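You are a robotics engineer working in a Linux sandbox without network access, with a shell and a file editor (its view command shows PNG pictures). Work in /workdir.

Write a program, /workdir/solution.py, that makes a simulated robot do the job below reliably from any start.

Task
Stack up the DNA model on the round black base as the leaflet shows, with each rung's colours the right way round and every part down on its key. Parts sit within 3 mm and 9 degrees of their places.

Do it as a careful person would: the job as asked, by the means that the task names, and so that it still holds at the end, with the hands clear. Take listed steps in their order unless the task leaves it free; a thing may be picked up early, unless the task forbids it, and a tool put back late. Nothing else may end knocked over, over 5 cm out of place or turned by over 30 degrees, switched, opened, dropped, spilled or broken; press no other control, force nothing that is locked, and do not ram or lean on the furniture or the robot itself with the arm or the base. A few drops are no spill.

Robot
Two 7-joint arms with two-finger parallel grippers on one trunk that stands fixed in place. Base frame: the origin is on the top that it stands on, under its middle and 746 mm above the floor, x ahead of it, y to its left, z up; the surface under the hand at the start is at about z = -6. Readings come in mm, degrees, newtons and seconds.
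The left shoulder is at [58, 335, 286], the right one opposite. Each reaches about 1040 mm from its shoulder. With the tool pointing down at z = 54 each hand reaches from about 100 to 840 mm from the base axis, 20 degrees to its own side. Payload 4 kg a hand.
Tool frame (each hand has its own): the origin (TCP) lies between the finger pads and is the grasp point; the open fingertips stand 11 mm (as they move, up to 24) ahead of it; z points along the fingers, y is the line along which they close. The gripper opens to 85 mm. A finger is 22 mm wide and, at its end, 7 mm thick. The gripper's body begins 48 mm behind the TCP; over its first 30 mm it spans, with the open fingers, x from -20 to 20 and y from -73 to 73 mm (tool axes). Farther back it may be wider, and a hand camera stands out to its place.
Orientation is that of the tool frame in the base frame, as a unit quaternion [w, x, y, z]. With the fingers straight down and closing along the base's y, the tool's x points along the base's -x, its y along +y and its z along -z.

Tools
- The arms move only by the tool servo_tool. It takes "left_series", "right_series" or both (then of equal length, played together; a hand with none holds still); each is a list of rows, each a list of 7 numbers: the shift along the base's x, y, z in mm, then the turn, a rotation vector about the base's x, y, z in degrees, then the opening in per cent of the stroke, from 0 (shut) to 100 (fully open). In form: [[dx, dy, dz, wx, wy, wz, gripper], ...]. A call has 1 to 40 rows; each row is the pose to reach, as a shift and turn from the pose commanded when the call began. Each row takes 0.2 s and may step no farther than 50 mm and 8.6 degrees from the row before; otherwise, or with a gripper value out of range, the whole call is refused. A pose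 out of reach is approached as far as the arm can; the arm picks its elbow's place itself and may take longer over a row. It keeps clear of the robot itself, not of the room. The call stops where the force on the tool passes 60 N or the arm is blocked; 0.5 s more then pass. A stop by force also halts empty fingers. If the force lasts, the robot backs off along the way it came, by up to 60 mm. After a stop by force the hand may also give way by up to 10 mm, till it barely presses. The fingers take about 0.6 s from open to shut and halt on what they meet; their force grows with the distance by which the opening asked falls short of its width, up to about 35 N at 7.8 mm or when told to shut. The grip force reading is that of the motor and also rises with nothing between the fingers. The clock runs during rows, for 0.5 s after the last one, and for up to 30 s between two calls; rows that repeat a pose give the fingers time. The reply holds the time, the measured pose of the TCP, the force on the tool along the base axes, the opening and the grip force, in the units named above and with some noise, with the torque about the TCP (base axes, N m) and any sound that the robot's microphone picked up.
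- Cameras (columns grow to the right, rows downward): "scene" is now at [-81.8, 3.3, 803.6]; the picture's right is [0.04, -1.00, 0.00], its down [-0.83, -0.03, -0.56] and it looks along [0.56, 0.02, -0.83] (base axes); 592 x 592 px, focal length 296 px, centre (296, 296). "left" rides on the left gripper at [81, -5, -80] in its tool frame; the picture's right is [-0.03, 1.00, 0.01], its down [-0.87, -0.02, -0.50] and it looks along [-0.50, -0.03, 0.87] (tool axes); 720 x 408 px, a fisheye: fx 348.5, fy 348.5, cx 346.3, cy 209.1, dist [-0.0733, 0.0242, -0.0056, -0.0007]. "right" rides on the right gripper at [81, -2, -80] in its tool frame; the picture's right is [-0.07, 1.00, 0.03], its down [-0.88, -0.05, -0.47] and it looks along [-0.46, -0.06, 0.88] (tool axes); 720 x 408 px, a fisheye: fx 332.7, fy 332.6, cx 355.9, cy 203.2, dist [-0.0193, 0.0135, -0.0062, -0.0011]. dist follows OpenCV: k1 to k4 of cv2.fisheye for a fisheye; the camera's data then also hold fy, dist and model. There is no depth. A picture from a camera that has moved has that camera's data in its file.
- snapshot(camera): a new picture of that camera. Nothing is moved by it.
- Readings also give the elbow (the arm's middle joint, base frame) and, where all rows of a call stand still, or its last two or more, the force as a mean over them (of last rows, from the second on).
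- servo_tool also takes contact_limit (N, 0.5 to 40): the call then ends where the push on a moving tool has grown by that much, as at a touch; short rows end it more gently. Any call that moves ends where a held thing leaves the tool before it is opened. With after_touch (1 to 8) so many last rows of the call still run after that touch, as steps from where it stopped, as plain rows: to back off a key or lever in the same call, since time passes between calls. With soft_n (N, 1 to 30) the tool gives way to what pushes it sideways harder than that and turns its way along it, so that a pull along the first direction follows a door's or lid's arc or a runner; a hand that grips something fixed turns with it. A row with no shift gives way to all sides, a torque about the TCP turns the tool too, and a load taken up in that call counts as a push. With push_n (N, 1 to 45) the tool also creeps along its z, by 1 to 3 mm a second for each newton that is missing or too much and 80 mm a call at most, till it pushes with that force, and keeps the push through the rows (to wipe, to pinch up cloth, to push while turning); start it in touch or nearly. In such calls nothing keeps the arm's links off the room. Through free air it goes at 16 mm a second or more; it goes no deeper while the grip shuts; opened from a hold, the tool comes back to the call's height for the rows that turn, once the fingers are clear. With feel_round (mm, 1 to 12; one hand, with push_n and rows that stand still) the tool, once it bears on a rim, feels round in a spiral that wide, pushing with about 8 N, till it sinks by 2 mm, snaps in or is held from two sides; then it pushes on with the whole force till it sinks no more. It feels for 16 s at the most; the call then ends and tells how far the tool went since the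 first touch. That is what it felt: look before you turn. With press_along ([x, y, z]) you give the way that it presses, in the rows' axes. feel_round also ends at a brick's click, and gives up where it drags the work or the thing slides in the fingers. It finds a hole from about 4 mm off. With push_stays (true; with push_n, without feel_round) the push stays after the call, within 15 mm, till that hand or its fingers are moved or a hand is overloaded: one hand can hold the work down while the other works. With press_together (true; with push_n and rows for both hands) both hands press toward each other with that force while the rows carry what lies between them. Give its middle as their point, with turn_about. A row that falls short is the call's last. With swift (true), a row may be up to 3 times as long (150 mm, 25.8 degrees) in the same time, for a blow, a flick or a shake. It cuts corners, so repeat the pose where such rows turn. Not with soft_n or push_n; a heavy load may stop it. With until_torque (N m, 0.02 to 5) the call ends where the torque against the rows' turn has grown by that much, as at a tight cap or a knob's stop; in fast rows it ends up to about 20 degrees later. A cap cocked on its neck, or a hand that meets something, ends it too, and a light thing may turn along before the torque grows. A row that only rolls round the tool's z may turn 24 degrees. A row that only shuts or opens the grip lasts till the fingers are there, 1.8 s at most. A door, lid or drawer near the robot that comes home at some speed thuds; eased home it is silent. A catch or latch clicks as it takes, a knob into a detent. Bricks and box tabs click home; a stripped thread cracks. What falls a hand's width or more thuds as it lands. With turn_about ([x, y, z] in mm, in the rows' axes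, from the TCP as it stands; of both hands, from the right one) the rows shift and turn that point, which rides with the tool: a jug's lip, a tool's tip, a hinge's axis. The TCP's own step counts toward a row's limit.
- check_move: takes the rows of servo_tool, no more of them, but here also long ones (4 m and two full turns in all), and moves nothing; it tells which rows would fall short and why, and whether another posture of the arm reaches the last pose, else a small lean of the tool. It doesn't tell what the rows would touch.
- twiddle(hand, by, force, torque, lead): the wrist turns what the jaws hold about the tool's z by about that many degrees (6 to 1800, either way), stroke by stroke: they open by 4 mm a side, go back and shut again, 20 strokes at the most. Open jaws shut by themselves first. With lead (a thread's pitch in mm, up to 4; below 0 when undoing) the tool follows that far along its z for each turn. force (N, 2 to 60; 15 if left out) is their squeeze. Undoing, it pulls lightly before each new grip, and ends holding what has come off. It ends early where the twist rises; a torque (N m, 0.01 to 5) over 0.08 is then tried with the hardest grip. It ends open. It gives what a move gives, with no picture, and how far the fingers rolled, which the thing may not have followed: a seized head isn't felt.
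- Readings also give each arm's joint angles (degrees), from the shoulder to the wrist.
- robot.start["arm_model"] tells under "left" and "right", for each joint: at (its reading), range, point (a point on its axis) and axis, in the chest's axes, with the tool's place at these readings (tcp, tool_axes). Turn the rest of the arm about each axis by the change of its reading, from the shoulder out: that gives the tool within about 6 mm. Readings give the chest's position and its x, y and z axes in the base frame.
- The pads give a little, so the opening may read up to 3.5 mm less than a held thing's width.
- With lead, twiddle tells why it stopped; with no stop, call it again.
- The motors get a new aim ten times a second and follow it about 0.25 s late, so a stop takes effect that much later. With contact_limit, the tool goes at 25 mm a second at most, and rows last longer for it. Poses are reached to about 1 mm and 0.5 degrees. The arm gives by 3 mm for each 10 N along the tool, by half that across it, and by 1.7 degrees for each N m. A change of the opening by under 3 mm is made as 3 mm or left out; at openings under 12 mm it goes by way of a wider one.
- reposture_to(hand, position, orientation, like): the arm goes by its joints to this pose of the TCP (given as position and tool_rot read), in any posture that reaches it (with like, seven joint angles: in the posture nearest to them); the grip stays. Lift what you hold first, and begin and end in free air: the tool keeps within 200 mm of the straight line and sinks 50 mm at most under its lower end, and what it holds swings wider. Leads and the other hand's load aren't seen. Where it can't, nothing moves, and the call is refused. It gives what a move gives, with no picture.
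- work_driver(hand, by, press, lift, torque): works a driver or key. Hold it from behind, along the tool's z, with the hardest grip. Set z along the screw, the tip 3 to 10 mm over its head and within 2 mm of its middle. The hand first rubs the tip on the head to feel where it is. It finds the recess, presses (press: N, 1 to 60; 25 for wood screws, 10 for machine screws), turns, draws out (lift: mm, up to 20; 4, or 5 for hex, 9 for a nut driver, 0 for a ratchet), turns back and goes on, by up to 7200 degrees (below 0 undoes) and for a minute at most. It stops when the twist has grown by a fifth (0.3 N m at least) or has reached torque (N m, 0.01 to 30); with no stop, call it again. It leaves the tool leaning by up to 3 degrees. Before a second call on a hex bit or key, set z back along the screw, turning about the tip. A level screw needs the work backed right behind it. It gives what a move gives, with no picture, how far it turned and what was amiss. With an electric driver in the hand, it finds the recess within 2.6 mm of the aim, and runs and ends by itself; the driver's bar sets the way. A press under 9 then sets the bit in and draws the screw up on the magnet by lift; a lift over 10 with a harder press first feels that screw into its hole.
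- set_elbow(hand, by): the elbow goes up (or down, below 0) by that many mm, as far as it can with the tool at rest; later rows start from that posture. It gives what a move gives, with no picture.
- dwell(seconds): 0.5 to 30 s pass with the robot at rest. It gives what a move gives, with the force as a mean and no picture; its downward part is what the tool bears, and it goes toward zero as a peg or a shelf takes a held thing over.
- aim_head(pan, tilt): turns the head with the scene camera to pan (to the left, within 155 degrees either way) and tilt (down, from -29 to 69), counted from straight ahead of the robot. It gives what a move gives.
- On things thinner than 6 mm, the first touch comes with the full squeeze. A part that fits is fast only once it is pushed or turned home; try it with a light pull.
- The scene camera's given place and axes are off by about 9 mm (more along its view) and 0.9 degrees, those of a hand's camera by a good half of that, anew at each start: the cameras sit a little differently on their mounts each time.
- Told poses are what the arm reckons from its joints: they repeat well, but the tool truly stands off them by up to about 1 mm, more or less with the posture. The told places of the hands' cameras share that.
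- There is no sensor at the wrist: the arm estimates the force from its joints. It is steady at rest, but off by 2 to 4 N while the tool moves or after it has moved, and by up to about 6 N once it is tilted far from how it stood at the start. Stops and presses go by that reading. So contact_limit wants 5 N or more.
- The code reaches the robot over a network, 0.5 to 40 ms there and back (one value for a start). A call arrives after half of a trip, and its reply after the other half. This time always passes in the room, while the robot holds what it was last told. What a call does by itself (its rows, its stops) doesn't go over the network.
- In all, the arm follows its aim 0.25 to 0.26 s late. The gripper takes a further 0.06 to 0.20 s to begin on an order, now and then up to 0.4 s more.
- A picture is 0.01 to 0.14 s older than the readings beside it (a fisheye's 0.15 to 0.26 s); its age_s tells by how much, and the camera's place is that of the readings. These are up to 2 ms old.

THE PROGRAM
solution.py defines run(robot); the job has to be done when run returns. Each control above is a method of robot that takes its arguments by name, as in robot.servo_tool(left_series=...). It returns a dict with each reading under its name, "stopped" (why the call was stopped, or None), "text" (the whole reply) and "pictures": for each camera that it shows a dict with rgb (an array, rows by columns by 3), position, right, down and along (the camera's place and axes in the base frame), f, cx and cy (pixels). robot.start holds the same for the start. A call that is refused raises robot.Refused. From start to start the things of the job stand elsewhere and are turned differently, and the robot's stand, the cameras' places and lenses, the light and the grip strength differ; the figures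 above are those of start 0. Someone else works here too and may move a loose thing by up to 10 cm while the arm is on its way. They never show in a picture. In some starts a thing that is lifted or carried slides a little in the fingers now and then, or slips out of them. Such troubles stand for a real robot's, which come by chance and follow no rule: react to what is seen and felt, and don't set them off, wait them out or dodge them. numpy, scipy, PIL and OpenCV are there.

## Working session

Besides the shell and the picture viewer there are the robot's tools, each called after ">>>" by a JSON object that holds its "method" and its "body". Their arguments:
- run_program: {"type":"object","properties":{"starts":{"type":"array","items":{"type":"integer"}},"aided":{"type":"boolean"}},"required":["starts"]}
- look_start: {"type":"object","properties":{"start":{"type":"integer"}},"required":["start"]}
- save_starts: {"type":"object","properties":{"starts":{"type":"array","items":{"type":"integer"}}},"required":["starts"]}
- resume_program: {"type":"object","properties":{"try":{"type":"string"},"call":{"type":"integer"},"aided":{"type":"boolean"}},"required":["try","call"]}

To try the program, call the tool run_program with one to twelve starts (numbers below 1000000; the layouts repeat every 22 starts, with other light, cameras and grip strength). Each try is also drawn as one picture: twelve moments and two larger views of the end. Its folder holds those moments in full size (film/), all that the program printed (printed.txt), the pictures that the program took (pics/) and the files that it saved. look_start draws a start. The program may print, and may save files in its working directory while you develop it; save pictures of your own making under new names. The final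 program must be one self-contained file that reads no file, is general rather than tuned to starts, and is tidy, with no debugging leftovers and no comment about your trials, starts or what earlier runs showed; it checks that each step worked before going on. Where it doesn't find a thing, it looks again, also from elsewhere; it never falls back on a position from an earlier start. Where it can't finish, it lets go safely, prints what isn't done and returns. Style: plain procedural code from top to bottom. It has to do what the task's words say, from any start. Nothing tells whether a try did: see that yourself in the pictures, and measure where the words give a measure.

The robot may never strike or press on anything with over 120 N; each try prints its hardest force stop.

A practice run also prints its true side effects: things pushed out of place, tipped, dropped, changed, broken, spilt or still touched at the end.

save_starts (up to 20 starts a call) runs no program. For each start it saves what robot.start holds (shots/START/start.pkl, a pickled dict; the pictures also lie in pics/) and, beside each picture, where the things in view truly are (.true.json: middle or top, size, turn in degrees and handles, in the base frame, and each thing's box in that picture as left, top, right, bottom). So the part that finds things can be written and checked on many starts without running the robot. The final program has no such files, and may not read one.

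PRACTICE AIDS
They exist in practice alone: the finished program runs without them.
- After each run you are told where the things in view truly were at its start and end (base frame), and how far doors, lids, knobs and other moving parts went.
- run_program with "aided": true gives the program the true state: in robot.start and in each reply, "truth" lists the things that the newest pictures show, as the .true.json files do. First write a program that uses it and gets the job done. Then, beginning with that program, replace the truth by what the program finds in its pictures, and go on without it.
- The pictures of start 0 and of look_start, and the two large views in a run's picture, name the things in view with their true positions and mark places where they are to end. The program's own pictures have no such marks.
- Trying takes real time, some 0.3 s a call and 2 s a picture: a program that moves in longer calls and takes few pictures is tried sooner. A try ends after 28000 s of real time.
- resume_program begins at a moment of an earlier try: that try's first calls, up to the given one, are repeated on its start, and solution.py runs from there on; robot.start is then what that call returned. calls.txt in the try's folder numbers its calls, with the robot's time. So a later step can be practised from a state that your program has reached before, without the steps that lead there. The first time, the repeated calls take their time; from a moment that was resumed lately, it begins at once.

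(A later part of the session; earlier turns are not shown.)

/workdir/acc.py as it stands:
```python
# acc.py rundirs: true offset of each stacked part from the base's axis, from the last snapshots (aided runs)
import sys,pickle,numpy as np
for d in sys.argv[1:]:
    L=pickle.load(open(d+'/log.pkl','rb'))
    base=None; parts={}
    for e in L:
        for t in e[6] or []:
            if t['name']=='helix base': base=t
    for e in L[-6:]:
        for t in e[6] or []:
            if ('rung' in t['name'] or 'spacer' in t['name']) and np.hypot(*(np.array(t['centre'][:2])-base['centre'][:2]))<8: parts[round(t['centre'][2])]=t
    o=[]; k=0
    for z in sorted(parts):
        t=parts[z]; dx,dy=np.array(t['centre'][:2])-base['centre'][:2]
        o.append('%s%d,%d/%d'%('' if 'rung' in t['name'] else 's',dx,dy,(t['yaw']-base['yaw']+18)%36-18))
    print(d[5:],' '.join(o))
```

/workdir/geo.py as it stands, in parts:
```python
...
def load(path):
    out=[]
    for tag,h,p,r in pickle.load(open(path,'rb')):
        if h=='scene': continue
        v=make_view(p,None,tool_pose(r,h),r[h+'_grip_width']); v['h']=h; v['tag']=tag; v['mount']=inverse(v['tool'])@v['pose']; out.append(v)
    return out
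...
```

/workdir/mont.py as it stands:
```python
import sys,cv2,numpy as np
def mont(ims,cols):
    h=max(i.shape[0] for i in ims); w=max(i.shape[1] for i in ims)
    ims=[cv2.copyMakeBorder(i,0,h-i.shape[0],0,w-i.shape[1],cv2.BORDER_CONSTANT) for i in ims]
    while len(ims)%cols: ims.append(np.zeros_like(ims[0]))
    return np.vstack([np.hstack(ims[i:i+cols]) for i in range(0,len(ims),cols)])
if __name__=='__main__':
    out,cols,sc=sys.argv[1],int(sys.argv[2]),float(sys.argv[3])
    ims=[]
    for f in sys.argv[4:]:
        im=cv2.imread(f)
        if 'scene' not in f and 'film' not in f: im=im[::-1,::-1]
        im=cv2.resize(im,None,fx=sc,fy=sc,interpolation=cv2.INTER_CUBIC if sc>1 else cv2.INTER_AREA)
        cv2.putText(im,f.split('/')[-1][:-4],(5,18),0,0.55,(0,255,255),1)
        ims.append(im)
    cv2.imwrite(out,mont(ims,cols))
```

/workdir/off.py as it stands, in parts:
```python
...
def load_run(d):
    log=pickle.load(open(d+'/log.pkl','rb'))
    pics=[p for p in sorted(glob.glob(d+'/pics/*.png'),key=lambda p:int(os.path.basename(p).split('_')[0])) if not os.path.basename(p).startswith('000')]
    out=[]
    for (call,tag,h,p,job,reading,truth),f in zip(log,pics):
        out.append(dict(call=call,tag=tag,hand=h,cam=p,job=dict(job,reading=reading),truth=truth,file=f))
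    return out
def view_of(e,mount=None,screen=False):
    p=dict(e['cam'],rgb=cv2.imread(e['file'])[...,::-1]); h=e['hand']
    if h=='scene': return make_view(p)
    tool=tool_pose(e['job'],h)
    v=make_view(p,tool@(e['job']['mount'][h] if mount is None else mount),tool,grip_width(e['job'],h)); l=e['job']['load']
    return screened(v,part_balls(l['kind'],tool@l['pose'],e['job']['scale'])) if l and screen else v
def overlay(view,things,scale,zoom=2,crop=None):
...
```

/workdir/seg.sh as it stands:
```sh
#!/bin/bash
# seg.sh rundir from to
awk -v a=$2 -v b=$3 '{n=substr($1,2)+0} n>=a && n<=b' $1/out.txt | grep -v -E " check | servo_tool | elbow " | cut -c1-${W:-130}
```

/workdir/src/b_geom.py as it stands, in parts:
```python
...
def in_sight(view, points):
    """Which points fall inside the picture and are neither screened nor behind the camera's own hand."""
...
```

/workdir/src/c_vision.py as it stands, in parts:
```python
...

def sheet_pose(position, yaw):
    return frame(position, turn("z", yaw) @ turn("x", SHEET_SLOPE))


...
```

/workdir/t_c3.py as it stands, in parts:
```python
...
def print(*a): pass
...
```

```bash
cd /workdir; python3 odd.py runs/016_* | cut -c1-2500; grep -c leant runs/016_*/out.txt; python3 acc.py runs/016_*
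```

```text
016_start102 @173 loose blue left [254.5 -219.6 -1.9] 14.5 tilt 10.7 0.14 | insp0.82 | @323 loose spacer right [185.5 337.2 5.4] 31.6 tilt 1.8 0.65 | @377 D163/24 | @439 D202/30 | @478 D104/0 | insp0.52
016_start200 @207 base [0.7 0.3 0.02 -0.4] 0.38 | @207 top blue [-0.01 -0.24 0.34 0.41] 0.38 | @295 loose spacer right [182.2 325.8 2.2] 74.2 tilt 0.3 0.64 | @341 ! right [14.3 -84. 32.5 -3.6 1.3 -14.6] None [70.0, 53.1, -15.5, 61.0, 10.3, 59.2, 7.0] | @343 ! right [13.1 -27.1 12.4 -1.1 0.8 -2.8] None [70.9, 61.9, -18.5, 46.4, 12.2, 63.4, 19.0] | insp0.79 | @372 D159/18 | @438 D271/18 | @485 SLID blue -1.3 | insp0.69
016_start201 @326 D103/0 | @424 DK175/0 | @464 D138/6 | insp0.67
016_start202 @136 top spacer [0.61 -0. 0.08 -0.26] 0.4 | @372 D124/0 | insp0.7
016_start203 @115 base [-0.54 0.07 0.03 -0.51] 0.23 | @139 SLID blue -1.9 | @187 SLID blue -1.5 | @356 ! left [-20.3 -142.4 -114.8 0.8 0.2 -20.5] stopped in row 9 (left hand): the held thing left th | L11s  SLIPPED | @356 LOST spacer [239. -130. 67.] 3.7 [211. -323. 24.] [288. 22.] | insp0.71 | v11.2 | v11.4 | v11.3 | v11.2 | @416 NOT IN | insp0.73 | @459 ! right [1.4 1.4 4.8 0.1 -0. -0.] None [-94.3, -31.0, -133.3, 103.0, -26.6, 57.5, -4.1] | @461 SLID spacer -9.9 | @465 ! right [0.4 0.4 4.5 0.3 -0.2 0.3] None [-93.3, -31.1, -131.9, 103.4, -27.6, 57.4, -2.9] | v3.8 | v3.9 | v3.8 | v3.8 | v4.0 | v3.9 | v3.8 | v3.9 | @489 NOT IN | insp0.75 | @535 ! left [0.8 -0.6 4.3 -0.1 0. 0.1] None [-101.1, -24.5, -141.1, 109.8, -19.0, 52.1, 79.8] | @538 ! left [0.8 -0.8 4.2 -0.5 -0.2 0.1] None [-100.8, -24.3, -140.7, 110.2, -19.4, 51.6, 80.1] | @539 ! left [0.6 -0.9 4.2 -0.6 -0.2 0.1] None [-101.0, -24.2, -140.6, 110.4, -19.5, 51.4, 80.4] | @541 SLID spacer -9.1 | v4.0 | v4.0 | @545 ! left [0.1 -0.8 4.3 0.2 0.1 -0.1] None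 [-99.6, -25.1, -138.9, 109.6, -20.0, 52.8, 80.9] | v4.0 | v4.3 | v4.2 | v4.1 | v4.1 | v4.0 | @563 NOT IN | insp0.71 | @611 survey 1 4 False | @629 SLID spacer -8.3 | v4.0 | v4.0 | v4.2 | v4.2 | v4.1 | v4.1 | v4.1 | v4.1 | @657 NOT IN | insp0.74 | @666 VERDICT 10 False | insp0.78 | @708 survey 1 4 False | @709 Not done: the next part could not be found, taken or seated. The model has 11 of its 15 parts.
016_start204 @381 DK170/0 | @444 D110/0 | insp0.78
016_start205 @366 loose green left [307.5 399.2 12.5] -18.0 tilt 4.1 0.12 | insp0.73 | insp0.6
016_start206 @138 top spacer [-0.15 1.05 0.11 -0.25] 0.4 | @159 ! left [-69.6 -175.7 -43. -0.1 0.1 75.3] stopped in row 9 (left hand): the held thing left the  | L3s  SLIPPED | @159 LOST spacer [293. -162. 64.] 3.8 [248. -273. 27.] [339. 33.] | insp0.85 | @268 base [-0.5 0.29 -0.03 0.14] 0.36 | @284 loose spacer left [469.1 201.4 -5.9] 49.2 tilt 0.0 0.0 | insp0.83 | @317 D114/6 | @355 COLOUR green [('green', np.float64(0.380874734997316)), ('green', np.float64(0.2821441915540134 | @482 D101/0 | v11.6 | v11.5 | v11.6 | v11.3 | @525 NOT IN | insp0.8 | v10.5 | v10.4 | v10.4 | v10.3 | @586 NOT IN | insp0.69 | @628 ! right [1. 1. 4.4 0.2 0. -0.2] None [60.2, 26.9, 11.9, 94.9, -6.3, 58.7, -83.3] | @631 ! right [-0. 0.6 4.4 0.1 -0.1 0.4] None [60.3, 26.7, 11.7, 95.2, -6.2, 58.4, -83.0] | @632 ! right [0.8 0.1 4.3 0.1 -0.1 0.4] None [60.3, 26.7, 11.7, 95.2, -6.2, 58.4, -83.1] | v13.1 | @635 ! right [0. 0.2 4.1 -0. -0.1 -0.2] None [60.6, 26.7, 11.8, 95.3, -6.0, 58.5, -83.8] | @636 ! right [-0.8 1.4 4.1 0. -0. -0.1] None [60.3, 26.7, 11.8, 95.2, -6.1, 58.5, -83.5] | v13.2 | @639 ! right [0.4 -0.3 4.2 -0. 0.2 -0.2] None [59.9, 26.8, 11.7, 95.0, -6.3, 58.8, -83.0] | @640 ! right [0.6 -0.2 4.2 -0. 0.1 -0.2] None [60.1, 27.0, 11.7, 94.7, -6.2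, 58.9, -83.4] | v13.3 | @643 ! right [-0.5 -0.3 4.3 -0. -0.3 -0.2] None [60.5, 26.8, 11.8, 95.1, -5.9, 58.6, -83.8] | @644 ! right [0.4 0.5 4.2 0.2 -0.3 -0.1] None [60.4, 26.5, 11.8, 95.6, -5.9, 58.1, -83.7] | v13.2 | @647 ! right [0.4 1.1 4.2 0. -0. 0.4] None [60.2, 26.8, 11.5, 95.1, -6.0, 58.6, -83.2] | @647 NOT IN | insp0.73 | @691 survey 1 2 False | v12.5 | v12.4 | v12.4 | v12.4 | @726 NOT IN | insp0.72 | @770 survey 1 2 False | @771 Not done: the next part could not be found, taken or seated. The model has 13 of its 15 parts.
016_start207 @133 top spacer [-0.03 -1.04 0.18 0.07] 0.39 | @249 loose spacer left [119.8 -168.9 -6.6] 57.4 tilt 2.4 0.13 | insp0.75 | @273 survey 0 7 True | @304 survey 1 7 True | @324 survey 2 7 True | L11s @436 hand [-2.31 -1.45 1.66 0.01] 0.68 24.5 SLIPPED | insp0.65 | @467 survey 0 3 True | @492 servo_tool ['the right upper arm leant on something, up to 54 N', 'stopped in row 4 (right hand | @492 ! right [-1.4 34.8 -2.1 -1.3 0. 0.7] stopped in row 4 (right hand): the arm was blocked; the co | @494 reposture_to ['the right upper arm leant on something, up to 5 N'] | @499 survey 1 3 True | @524 survey 2 3 True | @572 NOPLAN | insp0.64 | @593 survey 0 1 True | @622 survey 1 1 True | @642 survey 2 1 True | @642 NOPLAN | insp0.72 | @663 survey 0 1 True | @683 survey 1 1 True | @706 survey 2 1 True | @706 NOPLAN | insp0.63 | @727 survey 0 1 True | @754 survey 1 1 True | @774 survey 2 1 True | @774 NOPLAN | insp0.8 | @795 survey 0 1 True | @815 survey 1 1 True | @838 survey 2 1 True | @838 NOPLAN | insp0.58 | @859 survey 0 1 True | @888 survey 1 1 True | @908 survey 2 1 True | @909 Not done: the next part could not be found, taken or seated. The model has 13 of its 15 parts.
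016_start208 @370 D103/0 | insp0.77
016_start209 @350 D152/18 | @388 D122/6 | @424 ! right [12.7 -22.8 14.9 -0.8 -0.5 -4.4] None [63.7, 62.3, -37.1, 51.7, 26.2, 66.0, 40.1] | @426 ! right [12.4 -14.5 8.9 -0.2 0. -0.8] None [63.9, 64.2, -37.8, 48.9, 26.0, 66.9, 44.8] | insp0.66 | @460 D285/24 | @498 D120/0 | insp0.73
016_start210 @236 SLID green -1.2 | @309 SLID spacer -1.5 | @374 D148/12 | @396 SLID green -1.5 | @436 D112/0 | insp0.62
runs/016_start102/out.txt:0
runs/016_start200/out.txt:0
runs/016_start201/out.txt:0
runs/016_start202/out.txt:0
runs/016_start203/out.txt:0
runs/016_start204/out.txt:0
runs/016_start205/out.txt:0
runs/016_start206/out.txt:0
runs/016_start207/out.txt:2
runs/016_start208/out.txt:0
runs/016_start209/out.txt:0
runs/016_start210/out.txt:0
016_start102 0,0/1 s0,0/1 0,0/2 s0,-1/1 0,0/1 s0,-1/1 0,-1/1 s0,-1/1 0,-2/1 s0,-1/1 0,-1/1 s0,-1/1 0,-1/1 s0,-1/2 0,0/2
016_start200 0,0/1 s0,0/1 0,0/1 s0,0/2 0,0/2 s0,0/2 0,0/1 s0,0/1 0,0/1 s0,1/0 0,1/0 s0,1/0 0,1/0 s0,0/0 0,0/1
016_start201 0,0/1 s0,0/0 0,0/-1 s0,0/0 0,0/1 s0,0/1 0,0/2 s0,0/2 0,0/2 s0,0/2 0,0/2 s0,0/1 0,0/1 s1,0/1 1,0/0
016_start202 0,0/1 s0,0/1 0,0/2 s0,0/2 0,0/1 s0,0/1 1,0/1 s0,0/1 0,-1/1 s0,0/2 0,0/2 s0,0/2 0,0/2 s0,1/2 0,1/2
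016_start203 0,0/-1 s0,0/-1 0,0/0 s1,0/0 1,0/0 s1,0/0 1,0/-1 s1,0/-1 2,-1/-1 s2,-1/0 2,-1/0
016_start204 1,1/0 s1,1/0 1,0/0 s1,0/0 0,0/1 s0,0/1 0,0/-1 s0,1/-1 1,0/0 s1,0/1 1,0/1 s1,0/1 1,0/0 s1,1/0 1,0/0
016_start205 0,0/0 s0,0/1 0,0/0 s0,0/0 0,0/0 s0,0/0 1,0/0 s0,0/0 0,0/0 s0,0/0 0,0/0 s0,0/0 0,0/0 s-1,0/-1 -1,0/0
016_start206 0,0/0 s0,0/1 0,0/0 s0,0/0 0,0/1 s0,-1/2 0,0/2 s1,0/2 1,0/2 s1,0/2 1,0/2 s1,0/2 1,0/2
016_start207 -1,0/0 s-1,1/0 -1,1/-1 s0,1/-1 0,1/0 s0,0/0 0,0/0 s0,0/0 0,1/0 s0,1/0 0,1/0 s0,1/0 0,0/0
016_start208 0,0/0 s0,1/0 0,1/0 s0,1/0 0,1/0 s0,1/1 0,0/1 s0,0/0 0,1/0 s0,1/0 0,1/1 s0,1/0 0,1/0 s0,1/0 0,1/0
016_start209 0,0/1 s1,0/1 0,0/0 s0,0/1 0,0/1 s0,0/1 1,0/0 s1,1/0 1,1/0 s1,0/0 1,0/1 s1,0/1 1,0/1 s2,0/2 2,0/0
016_start210 0,0/1 s1,0/1 0,0/1 s1,0/1 1,0/2 s1,0/2 1,0/2 s1,0/1 1,0/1 s1,0/1 1,0/1 s1,0/1 1,0/1 s1,0/1 1,0/1
```

```bash
cd /workdir && ./seg.sh runs/016_start203 345 420 | cut -c1-220; ./seg.sh runs/016_start206 150 165 | cut -c1-220; ./seg.sh runs/016_start206 470 526 | cut -c1-200; python3 - <<'E'
import pickle
for d in ('203','206'):
    L=pickle.load(open(f'runs/016_start{d}/log.pkl','rb'))
    seen=set()
    for e in L:
        for t in e[6] or []:
            if t.get('tilt',0)>20 or t.get('tipped'):
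                k=(t['name'],tuple(round(x) for x in t['centre']))
                if k not in seen: seen.add(k); print(d,e[0],{a:b for a,b in t.items() if a!='box'})
E
```

```text
@350   loose spacer left [ 210.6 -325.7   -3.1] -68.9 tilt 3.2 0.83
@351   plan left True False 29 lean 12
@353   grip [ 0.6 -0.1 -0.4 -0.   0.2 -0.2] None
@356    ! left [ -20.3 -142.4 -114.8    0.8    0.2  -20.5] stopped in row 9 (left hand): the held thing left the tool; the command
@356   SLIPPED 0.0
@356   LOST spacer [ 239. -130.   67.] 3.7 [ 211. -323.   24.] [288.  22.]
@362   inspect left [ 0.39 -0.55 -0.01 -0.22] 0.71
@362   sits [ -0.35  -0.21  -1.3   -0.03  -0.1  -57.97] 0.78 0.46
@362   sits [-0.21 -0.5  -0.56 -0.12 -0.02  0.01] 0.32 0.87
@379    survey 0 4 False
@379 LEVEL 11 spacer 565.2
@385   loose spacer left [ 247.4 -197.4    8. ] -62.4 tilt 1.2 0.92
@386   plan left True False 1 lean 0
@388   grip [-0.2  0.1  0.2  0.1  0.2 -0.2] None
@395   hand [-0.17  0.02 -0.04  0.  ] 0.59 23.3
@395   base [-0.85 -0.96 -0.01 -0.22] 0.83
@395   top blue [-0.54 -0.5  -0.06 -0.06] 0.67
@399   hand [-0.23 -0.04  0.08  0.  ] 0.69 23.3
@399   lower (0, 0, 4) False True 11.1 off -0.2 0.7
@403   hand [-0.25 -0.04  0.03  0.01] 0.66 23.3
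@403   lower (-1.2, 0, 5) False True 11.2 off 0.2 0.5
@407   hand [-0.26 -0.02  0.05  0.  ] 0.63 23.3
@407   lower (1.2, 0, 5) False True 11.4 off -0.5 0.1
@411   hand [-0.24 -0.06  0.07  0.  ] 0.69 23.3
@411   lower (0, 1.2, 7) False True 11.3 off 0.4 -0.3
@415   hand [-0.29 -0.07  0.07  0.  ] 0.67 23.3
@415   lower (0, -1.2, 7) False True 11.2 off 0.6 0.9
@416   NOT IN
@419   laid [-1.   1.3  6.5 -0.3  0.1  0.2] [ 215. -103.    2.]
@153   loose spacer left [ 249.  -273.4    3.2] -64.3 tilt 1.0 0.77
@154   plan left True False 1 lean 0
@156   grip [ 0.4  0.1 -0.5 -0.1  0.   0. ] None
@159    ! left [ -69.6 -175.7  -43.    -0.1    0.1   75.3] stopped in row 9 (left hand): the held thing left the tool; the command
@159   SLIPPED 0.0
@159   LOST spacer [ 293. -162.   64.] 3.8 [ 248. -273.   27.] [339.  33.]
@165   inspect left [ 0.11 -0.42  0.03 -1.07] 0.85
@165   sits [ 0.78 -0.51  0.38 -1.38 -2.21 25.57] 0.71 0.41
@165   sits [ 1.11 -0.84  1.69 -0.22 -0.52 -0.16] 0.22 0.8
@471   sits [-0.11  0.34 -0.97 -0.16 -0.33  0.03] 0.35 0.84
@471 LEVEL 13 spacer 696.0
@476   loose spacer right [ 331.8 -216.3    7.5] -78.7 tilt 31.6 0.86
@481   loose spacer right [ 332.1 -216.7    7.6] -78.9 tilt 30.8 0.84
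@482   plan right False False 101 lean 0
@484   grip [ 0.4  0.4 -0.3  0.   0.2 -0.3] None
@488   laid [ 0.3 -0.2  5.7 -0.1  0.1  0. ] [ 340. -218.    1.]
@490 LEVEL 13 spacer 736.2
@495   loose spacer right [ 340.3 -217.8    7.3] -134.4 tilt 0.4 0.89
@496   plan right True False 0 lean 0
@498   grip [ 0.1 -0.2 -0.1  0.1  0.1  0.1] None
@504   hand [-0.13  0.06 -0.11  0.  ] 0.75 24.4
@504   base [-0.06  0.09 -0.01 -1.27] 0.73
@504   top green [ 0.52  0.64 -0.59 -0.04] 0.82
@508   hand [ 0.01  0.06 -0.15  0.  ] 0.69 24.4
@508   lower (0, 0, 4) False True 11.6 off 0.1 -0.6
@512   hand [-0.04  0.02 -0.05  0.  ] 0.67 24.4
@512   lower (-1.2, 0, 5) False True 11.6 off 0.8 -0.2
@516   hand [-0.04  0.02 -0.06  0.  ] 0.64 24.4
@516   lower (1.2, 0, 5) False True 11.5 off 0.2 -0.4
@520   hand [ 0.13  0.08 -0.17  0.  ] 0.71 24.4
@520   lower (0, 1.2, 7) False True 11.6 off -0.1 -0.4
@524   hand [ 0.02  0.06 -0.13  0.  ] 0.66 24.4
@524   lower (0, -1.2, 7) False True 11.3 off -0.4 0.8
@525   NOT IN
203 360 {'name': 'helix spacer', 'centre': [247.0, -198.0, 9.0], 'size': [23.0, 23.0, 15.0], 'yaw': 119.0, 'tilt': 180, 'foot_top_z': [2.0, 17.0]}
203 392 {'name': 'helix spacer', 'centre': [307.0, -1.0, 157.0], 'size': [23.0, 23.0, 15.0], 'yaw': -19.0, 'tilt': 180, 'foot_top_z': [149.0, 164.0]}
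203 395 {'name': 'helix spacer', 'centre': [270.0, 46.0, 156.0], 'size': [23.0, 23.0, 15.0], 'yaw': -19.0, 'tilt': 180, 'foot_top_z': [148.0, 164.0]}
203 399 {'name': 'helix spacer', 'centre': [288.0, 21.0, 138.0], 'size': [23.0, 23.0, 15.0], 'yaw': -19.0, 'tilt': 180, 'foot_top_z': [130.0, 145.0]}
203 403 {'name': 'helix spacer', 'centre': [289.0, 22.0, 138.0], 'size': [23.0, 23.0, 15.0], 'yaw': -19.0, 'tilt': 180, 'foot_top_z': [130.0, 145.0]}
203 407 {'name': 'helix spacer', 'centre': [287.0, 21.0, 138.0], 'size': [23.0, 23.0, 15.0], 'yaw': -19.0, 'tilt': 180, 'foot_top_z': [130.0, 146.0]}
203 411 {'name': 'helix spacer', 'centre': [288.0, 20.0, 138.0], 'size': [23.0, 23.0, 15.0], 'yaw': -19.0, 'tilt': 180, 'foot_top_z': [130.0, 145.0]}
203 417 {'name': 'helix spacer', 'centre': [287.0, 22.0, 138.0], 'size': [23.0, 23.0, 15.0], 'yaw': -19.0, 'tilt': 180, 'foot_top_z': [130.0, 145.0]}
203 423 {'name': 'helix spacer', 'centre': [213.0, -102.0, 9.0], 'size': [23.0, 23.0, 15.0], 'yaw': 137.0, 'tilt': 180, 'foot_top_z': [2.0, 17.0]}
203 455 {'name': 'helix spacer', 'centre': [299.0, -6.0, 154.0], 'size': [23.0, 23.0, 15.0], 'yaw': 160.0, 'tilt': 180, 'foot_top_z': [147.0, 162.0]}
203 457 {'name': 'helix spacer', 'centre': [275.0, 49.0, 155.0], 'size': [23.0, 23.0, 15.0], 'yaw': 160.0, 'tilt': 180, 'foot_top_z': [147.0, 162.0]}
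203 461 {'name': 'helix spacer', 'centre': [288.0, 23.0, 138.0], 'size': [23.0, 23.0, 15.0], 'yaw': 160.0, 'tilt': 180, 'foot_top_z': [130.0, 146.0]}
203 464 {'name': 'helix spacer', 'centre': [287.0, 23.0, 138.0], 'size': [23.0, 23.0, 15.0], 'yaw': 160.0, 'tilt': 179, 'foot_top_z': [130.0, 146.0]}
203 470 {'name': 'helix spacer', 'centre': [285.0, 21.0, 138.0], 'size': [23.0, 23.0, 15.0], 'yaw': 160.0, 'tilt': 180, 'foot_top_z': [130.0, 146.0]}
203 482 {'name': 'helix spacer', 'centre': [286.0, 23.0, 138.0], 'size': [23.0, 23.0, 15.0], 'yaw': 160.0, 'tilt': 180, 'foot_top_z': [130.0, 146.0]}
203 488 {'name': 'helix spacer', 'centre': [288.0, 22.0, 138.0], 'size': [23.0, 23.0, 15.0], 'yaw': 160.0, 'tilt': 180, 'foot_top_z': [130.0, 146.0]}
203 490 {'name': 'helix spacer', 'centre': [287.0, 21.0, 142.0], 'size': [23.0, 23.0, 15.0], 'yaw': 160.0, 'tilt': 180, 'foot_top_z': [134.0, 149.0]}
203 496 {'name': 'helix spacer', 'centre': [215.0, -103.0, 9.0], 'size': [23.0, 23.0, 15.0], 'yaw': -90.0, 'tilt': 180, 'foot_top_z': [2.0, 17.0]}
203 531 {'name': 'helix spacer', 'centre': [260.0, 34.0, 155.0], 'size': [23.0, 23.0, 15.0], 'yaw': 160.0, 'tilt': 179, 'foot_top_z': [147.0, 163.0]}
203 533 {'name': 'helix spacer', 'centre': [317.0, 14.0, 155.0], 'size': [23.0, 23.0, 15.0], 'yaw': 160.0, 'tilt': 179, 'foot_top_z': [147.0, 163.0]}
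203 537 {'name': 'helix spacer', 'centre': [290.0, 23.0, 138.0], 'size': [23.0, 23.0, 15.0], 'yaw': 160.0, 'tilt': 180, 'foot_top_z': [130.0, 146.0]}
203 541 {'name': 'helix spacer', 'centre': [290.0, 24.0, 138.0], 'size': [23.0, 23.0, 15.0], 'yaw': 159.0, 'tilt': 179, 'foot_top_z': [130.0, 146.0]}
203 556 {'name': 'helix spacer', 'centre': [291.0, 23.0, 138.0], 'size': [23.0, 23.0, 15.0], 'yaw': 160.0, 'tilt': 180, 'foot_top_z': [130.0, 146.0]}
203 562 {'name': 'helix spacer', 'centre': [289.0, 24.0, 138.0], 'size': [23.0, 23.0, 15.0], 'yaw': 159.0, 'tilt': 180, 'foot_top_z': [130.0, 146.0]}
203 564 {'name': 'helix spacer', 'centre': [288.0, 25.0, 141.0], 'size': [23.0, 23.0, 15.0], 'yaw': 159.0, 'tilt': 180, 'foot_top_z': [133.0, 149.0]}
203 623 {'name': 'helix spacer', 'centre': [261.0, 34.0, 156.0], 'size': [23.0, 23.0, 15.0], 'yaw': 160.0, 'tilt': 180, 'foot_top_z': [148.0, 163.0]}
203 629 {'name': 'helix spacer', 'centre': [290.0, 21.0, 138.0], 'size': [23.0, 23.0, 15.0], 'yaw': 159.0, 'tilt': 180, 'foot_top_z': [130.0, 145.0]}
203 638 {'name': 'helix spacer', 'centre': [291.0, 24.0, 138.0], 'size': [23.0, 23.0, 15.0], 'yaw': 159.0, 'tilt': 180, 'foot_top_z': [130.0, 146.0]}
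203 650 {'name': 'helix spacer', 'centre': [291.0, 21.0, 138.0], 'size': [23.0, 23.0, 15.0], 'yaw': 159.0, 'tilt': 180, 'foot_top_z': [130.0, 146.0]}
203 656 {'name': 'helix spacer', 'centre': [289.0, 23.0, 138.0], 'size': [23.0, 23.0, 15.0], 'yaw': 159.0, 'tilt': 180, 'foot_top_z': [130.0, 146.0]}
203 658 {'name': 'helix spacer', 'centre': [289.0, 23.0, 141.0], 'size': [23.0, 23.0, 15.0], 'yaw': 159.0, 'tilt': 180, 'foot_top_z': [134.0, 149.0]}
203 664 {'name': 'helix spacer', 'centre': [213.0, -103.0, 9.0], 'size': [23.0, 23.0, 15.0], 'yaw': -90.0, 'tilt': 180, 'foot_top_z': [2.0, 17.0]}
206 10 {'name': 'helix spacer', 'centre': [249.0, -60.0, 6.0], 'size': [24.0, 24.0, 16.0], 'yaw': 178.0, 'tilt': 30, 'foot_top_z': [-7.0, 19.0]}
206 163 {'name': 'helix spacer', 'centre': [333.0, -216.0, 9.0], 'size': [24.0, 24.0, 16.0], 'yaw': 101.0, 'tilt': 149, 'foot_top_z': [-4.0, 22.0]}
206 493 {'name': 'helix spacer', 'centre': [340.0, -218.0, 9.0], 'size': [24.0, 24.0, 16.0], 'yaw': 45.0, 'tilt': 180, 'foot_top_z': [1.0, 17.0]}
206 502 {'name': 'helix spacer', 'centre': [366.0, 22.0, 182.0], 'size': [24.0, 24.0, 16.0], 'yaw': 172.0, 'tilt': 180, 'foot_top_z': [174.0, 190.0]}
206 504 {'name': 'helix spacer', 'centre': [311.0, 44.0, 182.0], 'size': [24.0, 24.0, 16.0], 'yaw': 173.0, 'tilt': 180, 'foot_top_z': [174.0, 190.0]}
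206 508 {'name': 'helix spacer', 'centre': [340.0, 33.0, 163.0], 'size': [24.0, 24.0, 16.0], 'yaw': 173.0, 'tilt': 180, 'foot_top_z': [155.0, 171.0]}
206 512 {'name': 'helix spacer', 'centre': [339.0, 33.0, 163.0], 'size': [24.0, 24.0, 16.0], 'yaw': 173.0, 'tilt': 180, 'foot_top_z': [155.0, 171.0]}
206 516 {'name': 'helix spacer', 'centre': [340.0, 35.0, 163.0], 'size': [24.0, 24.0, 16.0], 'yaw': 173.0, 'tilt': 180, 'foot_top_z': [155.0, 171.0]}
206 520 {'name': 'helix spacer', 'centre': [338.0, 34.0, 163.0], 'size': [24.0, 24.0, 16.0], 'yaw': 173.0, 'tilt': 180, 'foot_top_z': [155.0, 171.0]}
206 532 {'name': 'helix spacer', 'centre': [340.0, 182.0, 9.0], 'size': [24.0, 24.0, 16.0], 'yaw': 135.0, 'tilt': 180, 'foot_top_z': [1.0, 17.0]}
206 563 {'name': 'helix spacer', 'centre': [342.0, 63.0, 183.0], 'size': [24.0, 24.0, 16.0], 'yaw': 173.0, 'tilt': 180, 'foot_top_z': [175.0, 191.0]}
206 565 {'name': 'helix spacer', 'centre': [335.0, 4.0, 183.0], 'size': [24.0, 24.0, 16.0], 'yaw': 173.0, 'tilt': 180, 'foot_top_z': [175.0, 191.0]}
206 569 {'name': 'helix spacer', 'centre': [341.0, 33.0, 163.0], 'size': [24.0, 24.0, 16.0], 'yaw': 173.0, 'tilt': 180, 'foot_top_z': [155.0, 171.0]}
206 577 {'name': 'helix spacer', 'centre': [341.0, 32.0, 163.0], 'size': [24.0, 24.0, 16.0], 'yaw': 173.0, 'tilt': 180, 'foot_top_z': [155.0, 171.0]}
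206 581 {'name': 'helix spacer', 'centre': [340.0, 34.0, 163.0], 'size': [24.0, 24.0, 16.0], 'yaw': 173.0, 'tilt': 180, 'foot_top_z': [155.0, 171.0]}
206 587 {'name': 'helix spacer', 'centre': [340.0, 32.0, 163.0], 'size': [24.0, 24.0, 16.0], 'yaw': 173.0, 'tilt': 180, 'foot_top_z': [155.0, 171.0]}
206 624 {'name': 'helix spacer', 'centre': [320.0, 10.0, 181.0], 'size': [24.0, 24.0, 16.0], 'yaw': -7.0, 'tilt': 180, 'foot_top_z': [173.0, 189.0]}
206 626 {'name': 'helix spacer', 'centre': [355.0, 57.0, 180.0], 'size': [24.0, 24.0, 16.0], 'yaw': -7.0, 'tilt': 180, 'foot_top_z': [172.0, 188.0]}
206 634 {'name': 'helix spacer', 'centre': [339.0, 34.0, 163.0], 'size': [24.0, 24.0, 16.0], 'yaw': -7.0, 'tilt': 180, 'foot_top_z': [155.0, 171.0]}
206 654 {'name': 'helix spacer', 'centre': [189.0, 32.0, 1.0], 'size': [24.0, 24.0, 16.0], 'yaw': 90.0, 'tilt': 180, 'foot_top_z': [-7.0, 9.0]}
206 703 {'name': 'helix spacer', 'centre': [321.0, 10.0, 181.0], 'size': [24.0, 24.0, 16.0], 'yaw': -7.0, 'tilt': 180, 'foot_top_z': [173.0, 189.0]}
206 705 {'name': 'helix spacer', 'centre': [357.0, 57.0, 181.0], 'size': [24.0, 24.0, 16.0], 'yaw': -5.0, 'tilt': 180, 'foot_top_z': [173.0, 189.0]}
206 713 {'name': 'helix spacer', 'centre': [339.0, 35.0, 163.0], 'size': [24.0, 24.0, 16.0], 'yaw': -5.0, 'tilt': 180, 'foot_top_z': [155.0, 171.0]}
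206 721 {'name': 'helix spacer', 'centre': [341.0, 34.0, 163.0], 'size': [24.0, 24.0, 16.0], 'yaw': -5.0, 'tilt': 180, 'foot_top_z': [155.0, 171.0]}
206 733 {'name': 'helix spacer', 'centre': [190.0, 31.0, 1.0], 'size': [24.0, 24.0, 16.0], 'yaw': 93.0, 'tilt': 180, 'foot_top_z': [-7.0, 9.0]}
```

```bash
cd /workdir; grep -H "LOST\|left the" runs/01[2346]*/out.txt | cut -c1-170; cat show3.py; cat off.py; cat dev/drop.py
```

```text
runs/013_start6/out.txt:@293    servo_tool ['stopped in row 4 (left hand): the held thing left the tool; the commanded pose is now the measured one']
runs/013_start6/out.txt:@293    ! left [ 0.3 -0.   0.3  0.1  0.   0.1] stopped in row 4 (left hand): the held thing left the tool; the commanded pose is now the measured 
runs/013_start6/out.txt:@293   LOST green [341. 290.  60.] 30.5 [ 288. -139.   27.] [242. 126.]
runs/014_start101/out.txt:@299    servo_tool ['stopped in row 5 (left hand): the held thing left the tool; the commanded pose is now the measured one']
runs/014_start101/out.txt:@299    ! left [ 0.5 -0.2  0.1 -0.   0.1 -0.1] stopped in row 5 (left hand): the held thing left the tool; the commanded pose is now the measure
runs/014_start101/out.txt:@299   LOST spacer [286. 364.  50.] 1.3 [285. 365.  30.] [254.  31.]
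runs/014_start101/out.txt:@453    servo_tool ['stopped in row 3 (left hand): the held thing left the tool; the commanded pose is now the measured one']
runs/014_start101/out.txt:@453    ! left [ -70.2 -265.6 -145.6   -0.1   -0.4    4.6] stopped in row 3 (left hand): the held thing left the tool; the commanded pose is now
runs/014_start101/out.txt:@453   LOST spacer [ 175. -263.   70.] 2.6 [ 165. -301.   30.] [254.  31.]
runs/014_start102/out.txt:@204    servo_tool ['stopped in row 11 (right hand): the held thing left the tool; the commanded pose is now the measured one']
runs/014_start102/out.txt:@204    ! right [ -0.5  55.8  -2.1   0.9  -1.3 -27.9] stopped in row 11 (right hand): the held thing left the tool; the commanded pose is now th
runs/014_start102/out.txt:@204   LOST spacer [208. 160. 127.] 4.2 [206. 287.  29.] [236.  93.]
runs/014_start18/out.txt:@302    servo_tool ['stopped in row 6 (left hand): the held thing left the tool; the commanded pose is now the measured one']
runs/014_start18/out.txt:@302    ! left [ -93.9 -172.   -96.1   -0.2   -0.2  107.8] stopped in row 6 (left hand): the held thing left the tool; the commanded pose is now 
runs/014_start18/out.txt:@302   LOST spacer [ 262. -233.   67.] 2.9 [ 237. -276.   24.] [334. -40.]
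runs/014_start18/out.txt:@486    servo_tool ['stopped in row 2 (right hand): the held thing left the tool; the commanded pose is now the measured one']
runs/014_start18/out.txt:@486    ! right [-0.3 -0.1  2.6 -0.1  0.1  0.3] stopped in row 2 (right hand): the held thing left the tool; the commanded pose is now the measur
runs/014_start18/out.txt:@487   LOST green [333. -38. 174.] 11.3 [ 502. -375.   15.] [333. -39.]
runs/014_start44/out.txt:@435    servo_tool ['stopped in row 4 (right hand): the held thing left the tool; the commanded pose is now the measured one']
runs/014_start44/out.txt:@435    ! right [ -73.8  229.9 -137.2    2.6   -2.6 -106.9] stopped in row 4 (right hand): the held thing left the tool; the commanded pose is no
runs/014_start44/out.txt:@435   LOST spacer [167. 244.  71.] 2.7 [156. 281.  29.] [267.  -2.]
runs/016_start203/out.txt:@356    servo_tool ['stopped in row 9 (left hand): the held thing left the tool; the commanded pose is now the measured one']
runs/016_start203/out.txt:@356    ! left [ -20.3 -142.4 -114.8    0.8    0.2  -20.5] stopped in row 9 (left hand): the held thing left the tool; the commanded pose is now
runs/016_start203/out.txt:@356   LOST spacer [ 239. -130.   67.] 3.7 [ 211. -323.   24.] [288.  22.]
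runs/016_start206/out.txt:@159    servo_tool ['stopped in row 9 (left hand): the held thing left the tool; the commanded pose is now the measured one']
runs/016_start206/out.txt:@159    ! left [ -69.6 -175.7  -43.    -0.1    0.1   75.3] stopped in row 9 (left hand): the held thing left the tool; the commanded pose is now
runs/016_start206/out.txt:@159   LOST spacer [ 293. -162.   64.] 3.8 [ 248. -273.   27.] [339.  33.]
# truth outlines (red), job parts (green); run:call
from off import *
import sys
def true_parts(e):
    s=e['job']['scale']; out=[]
    for t in e['truth']:
        if 'rung' in t['name'] or 'spacer' in t['name']:
            k='spacer' if 'spacer' in t['name'] else 'green' if 'green' in t['name'] else 'blue'
            out.append((k,upright((*t['centre'][:2],t['centre'][2]-(8 if k=='spacer' else 10.3)*s),t['yaw']+180*(k=='blue')),t['tilt']))
    return out
if __name__=='__main__':
  ims=[]; r=int(os.environ.get('R',100)); z=float(os.environ.get('Z',1.7))
  for a in sys.argv[1:]:
    d,c=a.split(':'); L={e['call']:e for e in load_run('runs/'+d)}
    k=max(k for k in L if k<=int(c)); e=L[k]; v=view_of(e)
    im=overlay(v,[] if os.environ.get('N') else [(p['kind'],p['pose']) for p in e['job']['parts']],e['job']['scale'],z,(apply(v['tool'],(0,0,float(os.environ.get('D',70)))),r) if r else None); cv2.putText(im,a,(5,20),0,.5,(0,255,255)); ims.append(im)
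  cv2.imwrite('v/a.png',mont(ims,int(os.environ.get('C',4))))
import glob, pickle, numpy as np, cv2, os
from mont import mont
for f in sorted(glob.glob('/workdir/src/[a-z]_*.py')): exec(open(f).read())
def load_run(d):
    log=pickle.load(open(d+'/log.pkl','rb'))
    pics=[p for p in sorted(glob.glob(d+'/pics/*.png'),key=lambda p:int(os.path.basename(p).split('_')[0])) if not os.path.basename(p).startswith('000')]
    out=[]
    for (call,tag,h,p,job,reading,truth),f in zip(log,pics):
        out.append(dict(call=call,tag=tag,hand=h,cam=p,job=dict(job,reading=reading),truth=truth,file=f))
    return out
def view_of(e,mount=None,screen=False):
    p=dict(e['cam'],rgb=cv2.imread(e['file'])[...,::-1]); h=e['hand']
    if h=='scene': return make_view(p)
    tool=tool_pose(e['job'],h)
    v=make_view(p,tool@(e['job']['mount'][h] if mount is None else mount),tool,grip_width(e['job'],h)); l=e['job']['load']
    return screened(v,part_balls(l['kind'],tool@l['pose'],e['job']['scale'])) if l and screen else v
def overlay(view,things,scale,zoom=2,crop=None):
    im=(np.clip(view['image'],0,1)*255).astype(np.uint8)[...,::-1]
    im=cv2.resize(im,None,fx=zoom,fy=zoom,interpolation=cv2.INTER_CUBIC).copy()
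    for n,(kind,pose) in enumerate(things):
        e=outline(kind,apply(inverse(pose),view['pose'][:3,3])/scale); P=apply(pose,e[:,:3]*scale); s=in_sight(view,P)
        for q in project(view,P)[s]: cv2.circle(im,tuple(np.rint((q+.5)*zoom-.5).astype(int).tolist()),1,[(0,0,255),(255,0,255),(0,255,0)][n%3],-1)
    if crop is not None:
        c=np.rint((project(view,crop[0])+.5)*zoom).astype(int); r=int(crop[1]*zoom)
        im=cv2.copyMakeBorder(im,r,r,r,r,cv2.BORDER_CONSTANT); c=np.clip(c,0,np.array(im.shape[1::-1])-2*r); im=im[c[1]:c[1]+2*r,c[0]:c[0]+2*r]
    return np.ascontiguousarray(im[::-1,::-1])


def build(job):
    """dev: stacks some levels, then lets parts fall to see how they land"""
    survey(job)
    top = 3 + 2 * (int(job["middle"][0]) % 3)
    while job["level"] < top:
        kind = job["order"][job["level"]][0]
        if not transfer(job, [part for part in job["parts"] if part["kind"] == kind]):
            recover(job, 1)
    rng = np.random.default_rng(int(job["middle"][1] + 500))
    for n in range(6):
        kind = "spacer" if n % 2 == 0 else ("green", "blue")[n // 2 % 2]
        ways = sum([ways_to_take(job, p, job["level"]) for p in job["parts"] if p["kind"] == kind], [])
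        plan = first_workable(job, direct_plans(job, ways, job["level"]))
        if plan is None or not measure_loose(job, plan) or not grip(job, plan):
            continue
        hand = plan["hand"]
        tool = plan["goal"] @ inverse(job["load"]["pose"])
        goal = raised(job, hand, shifted(tool, tool[:3, 1] * 30 + 30 * UP), job["load"])
        if n >= 4:
            out = (job["aim"][hand][:3, 3] - tool[:3, 3]) * (1, 1, 0)
            goal = shifted(goal, out / np.linalg.norm(out) * rng.uniform(70, 130))
        travel(job, hand, goal)
        print("DROP", kind, goal[:3, 3].round())
        set_opening(job, hand, STROKE)
        job["load"] = None
    for hand in HANDS:
        park(job, hand)
    job["robot"].snapshot(camera="scene")
    inspect_model(job)
    survey(job, 3)
    print("FOUND", [(p["kind"], p["pose"][:3, 3].round().tolist(), round(tilt_of(p["pose"]))) for p in job["parts"]])
    return "drop test"
```

```bash
cd /workdir && python3 - <<'E'
import pickle,glob
for d in sorted(glob.glob('runs/015*')):
    L=pickle.load(open(d+'/log.pkl','rb'))
    seen={}
    for e in L:
        for t in e[6] or []:
            if t.get('tilt',0)>40 and t['centre'][2]<30 and t['centre'][2]>-20:
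                k=(t['name'],tuple(round(x/3) for x in t['centre']))
                seen.setdefault(k,[t,[]])[1].append(e[0])
    for k,(t,c) in seen.items(): print(d,t['name'],t['centre'],t['yaw'],t['tilt'],t['foot_top_z'],len(c),c[:3])
E
ls runs/016_start203/pics | sed -n '100,104p'
```

```text
runs/015_start10 helix spacer [172.0, 80.0, 5.0] -7.0 90 [-12.0, 21.0] 37 [162, 164, 175]
runs/015_start10 green and red rung [251.0, 80.0, 25.0] -5.0 52 [0.0, 51.0] 4 [197, 199, 208]
runs/015_start10 yellow and blue rung [303.0, -62.0, 3.0] -145.0 149 [-27.0, 32.0] 31 [197, 199, 208]
runs/015_start10 green and red rung [254.0, 98.0, 12.0] 52.0 141 [-28.0, 52.0] 27 [218, 220, 222]
runs/015_start12 helix spacer [349.0, -9.0, 24.0] -16.0 149 [11.0, 37.0] 4 [162, 164, 173]
runs/015_start12 helix spacer [504.0, -592.0, 11.0] 138.0 90 [-2.0, 24.0] 35 [184, 186, 195]
runs/015_start12 helix spacer [350.0, -7.0, 24.0] -12.0 149 [11.0, 37.0] 2 [184, 186]
runs/015_start12 yellow and blue rung [225.0, -22.0, 14.0] 79.0 76 [-18.0, 45.0] 33 [195, 197, 207]
runs/015_start12 green and red rung [297.0, -39.0, 28.0] -170.0 90 [5.0, 51.0] 33 [195, 197, 207]
runs/015_start12 helix spacer [300.0, -48.0, 28.0] -162.0 90 [12.0, 45.0] 33 [195, 197, 207]
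runs/015_start12 helix spacer [375.0, 104.0, 11.0] -80.0 90 [-3.0, 26.0] 31 [207, 209, 217]
runs/015_start12 green and red rung [342.0, 163.0, 13.0] -47.0 168 [-8.0, 34.0] 29 [217, 219, 221]
runs/015_start13 helix spacer [101.0, -27.0, 9.0] -129.0 90 [-7.0, 24.0] 39 [260, 262, 271]
runs/015_start13 helix spacer [288.0, 18.0, 23.0] 49.0 149 [9.0, 37.0] 37 [271, 273, 282]
runs/015_start13 helix spacer [300.0, -84.0, 21.0] -151.0 150 [7.0, 36.0] 8 [271, 273, 282]
runs/015_start13 green and red rung [307.0, -116.0, 10.0] -126.0 176 [-5.0, 25.0] 8 [271, 273, 282]
runs/015_start13 helix spacer [497.0, -35.0, 4.0] -11.0 149 [-9.0, 18.0] 37 [271, 273, 282]
runs/015_start13 yellow and blue rung [297.0, -77.0, 11.0] -151.0 150 [-17.0, 38.0] 8 [271, 273, 282]
runs/015_start13 helix spacer [288.0, -75.0, 21.0] -151.0 151 [7.0, 36.0] 29 [319, 321, 323]
runs/015_start13 green and red rung [317.0, -121.0, 11.0] -115.0 151 [-17.0, 39.0] 29 [319, 321, 323]
runs/015_start13 yellow and blue rung [286.0, -69.0, 10.0] -151.0 151 [-16.0, 37.0] 29 [319, 321, 323]
runs/015_start20 green and red rung [195.0, 23.0, 10.0] -18.0 74 [-21.0, 41.0] 39 [221, 223, 232]
runs/015_start20 yellow and blue rung [258.0, 167.0, 9.0] 174.0 157 [-18.0, 37.0] 4 [243, 245, 254]
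runs/015_start20 helix spacer [246.0, 192.0, 11.0] 4.0 180 [3.0, 19.0] 33 [254, 256, 264]
runs/015_start20 yellow and blue rung [256.0, 165.0, 9.0] 172.0 167 [-6.0, 24.0] 31 [264, 266, 268]
runs/015_start4 helix spacer [237.0, 101.0, 9.0] -147.0 90 [-8.0, 27.0] 6 [261, 263, 272]
runs/015_start4 green and red rung [286.0, -70.0, 15.0] 13.0 149 [-15.0, 45.0] 8 [272, 274, 283]
runs/015_start4 yellow and blue rung [134.0, 105.0, 13.0] -107.0 60 [-14.0, 40.0] 33 [295, 297, 306]
runs/015_start4 helix spacer [173.0, 26.0, 5.0] -140.0 149 [-8.0, 18.0] 33 [295, 297, 306]
runs/015_start4 yellow and blue rung [158.0, 44.0, 12.0] -104.0 74 [-21.0, 44.0] 33 [295, 297, 306]
runs/015_start4 helix spacer [249.0, 110.0, 11.0] 28.0 77 [-7.0, 28.0] 33 [295, 297, 306]
runs/015_start4 helix spacer [164.0, 115.0, 5.0] -56.0 149 [-8.0, 18.0] 33 [295, 297, 306]
runs/015_start4 helix spacer [69.0, -19.0, 9.0] 157.0 90 [-5.0, 24.0] 33 [295, 297, 306]
runs/015_start4 yellow and blue rung [242.0, 98.0, 23.0] 167.0 50 [-15.0, 61.0] 33 [295, 297, 306]
runs/015_start4 helix spacer [152.0, 282.0, 5.0] -10.0 149 [-8.0, 18.0] 31 [306, 308, 316]
runs/015_start4 green and red rung [289.0, -41.0, 12.0] 10.0 74 [-21.0, 44.0] 29 [316, 318, 320]
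runs/015_start7 helix spacer [457.0, 58.0, 7.0] 179.0 149 [-5.0, 20.0] 43 [212, 214, 223]
runs/015_start7 helix spacer [306.0, 6.0, 12.0] 166.0 90 [0.0, 24.0] 41 [223, 225, 235]
runs/015_start7 helix spacer [315.0, 124.0, 7.0] -144.0 149 [-5.0, 20.0] 37 [246, 248, 256]
runs/015_start7 green and red rung [282.0, 258.0, 22.0] 8.0 74 [-9.0, 53.0] 35 [256, 258, 260]
177_left.png
179_left.json
179_left.png
182_left.json
182_left.png
```

```bash
cd /workdir && cat > show6.py <<'E'
# crops of overturned parts (truth) from their nearest views
from off import *
import sys
def cases(runs,kinds,lo,hi):
    out=[]
    for d in runs:
        L=load_run(d); seen={}
        for e in L:
            if e['hand']=='scene': continue
            for t in e['truth'] or []:
                if lo<=t.get('tilt',0)<=hi and -20<t['centre'][2]<26 and any(k in t['name'] for k in kinds):
                    k=(t['name'],tuple(round(x/6) for x in t['centre'][:2]))
                    seen.setdefault(k,[]).append((np.linalg.norm(np.array(e['cam']['position'])-t['centre']),e['call'],e,t))
        for k,c in seen.items(): out.append((d,sorted(c,key=lambda x:x[:2])))
    return out
if __name__=='__main__':
    ims=[]
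    for d,c in cases(sorted(glob.glob('runs/015*'))+['runs/016_start203','runs/016_start206'],[sys.argv[1]],int(sys.argv[2]),int(sys.argv[3])):
        n=0
        for dist,call,e,t in c:
            v=view_of(e)
            if not in_sight(v,np.array([t['centre']]))[0]: continue
            r=int(sys.argv[4])*340/dist
            im=cv2.resize(overlay(v,[],1,110/r,(np.array(t['centre']),r)),(220,220)); cv2.putText(im,'%s:%d t%d d%d'%(d[14:],call,t['tilt'],dist),(3,14),0,.42,(0,0,255)); ims.append(im); n+=1
            if n==int(sys.argv[5]): break
    cv2.imwrite('v/a.png',mont(ims[:28],7))
E
python3 show6.py spacer 60 180 30 1
```

```text
(no output)
```

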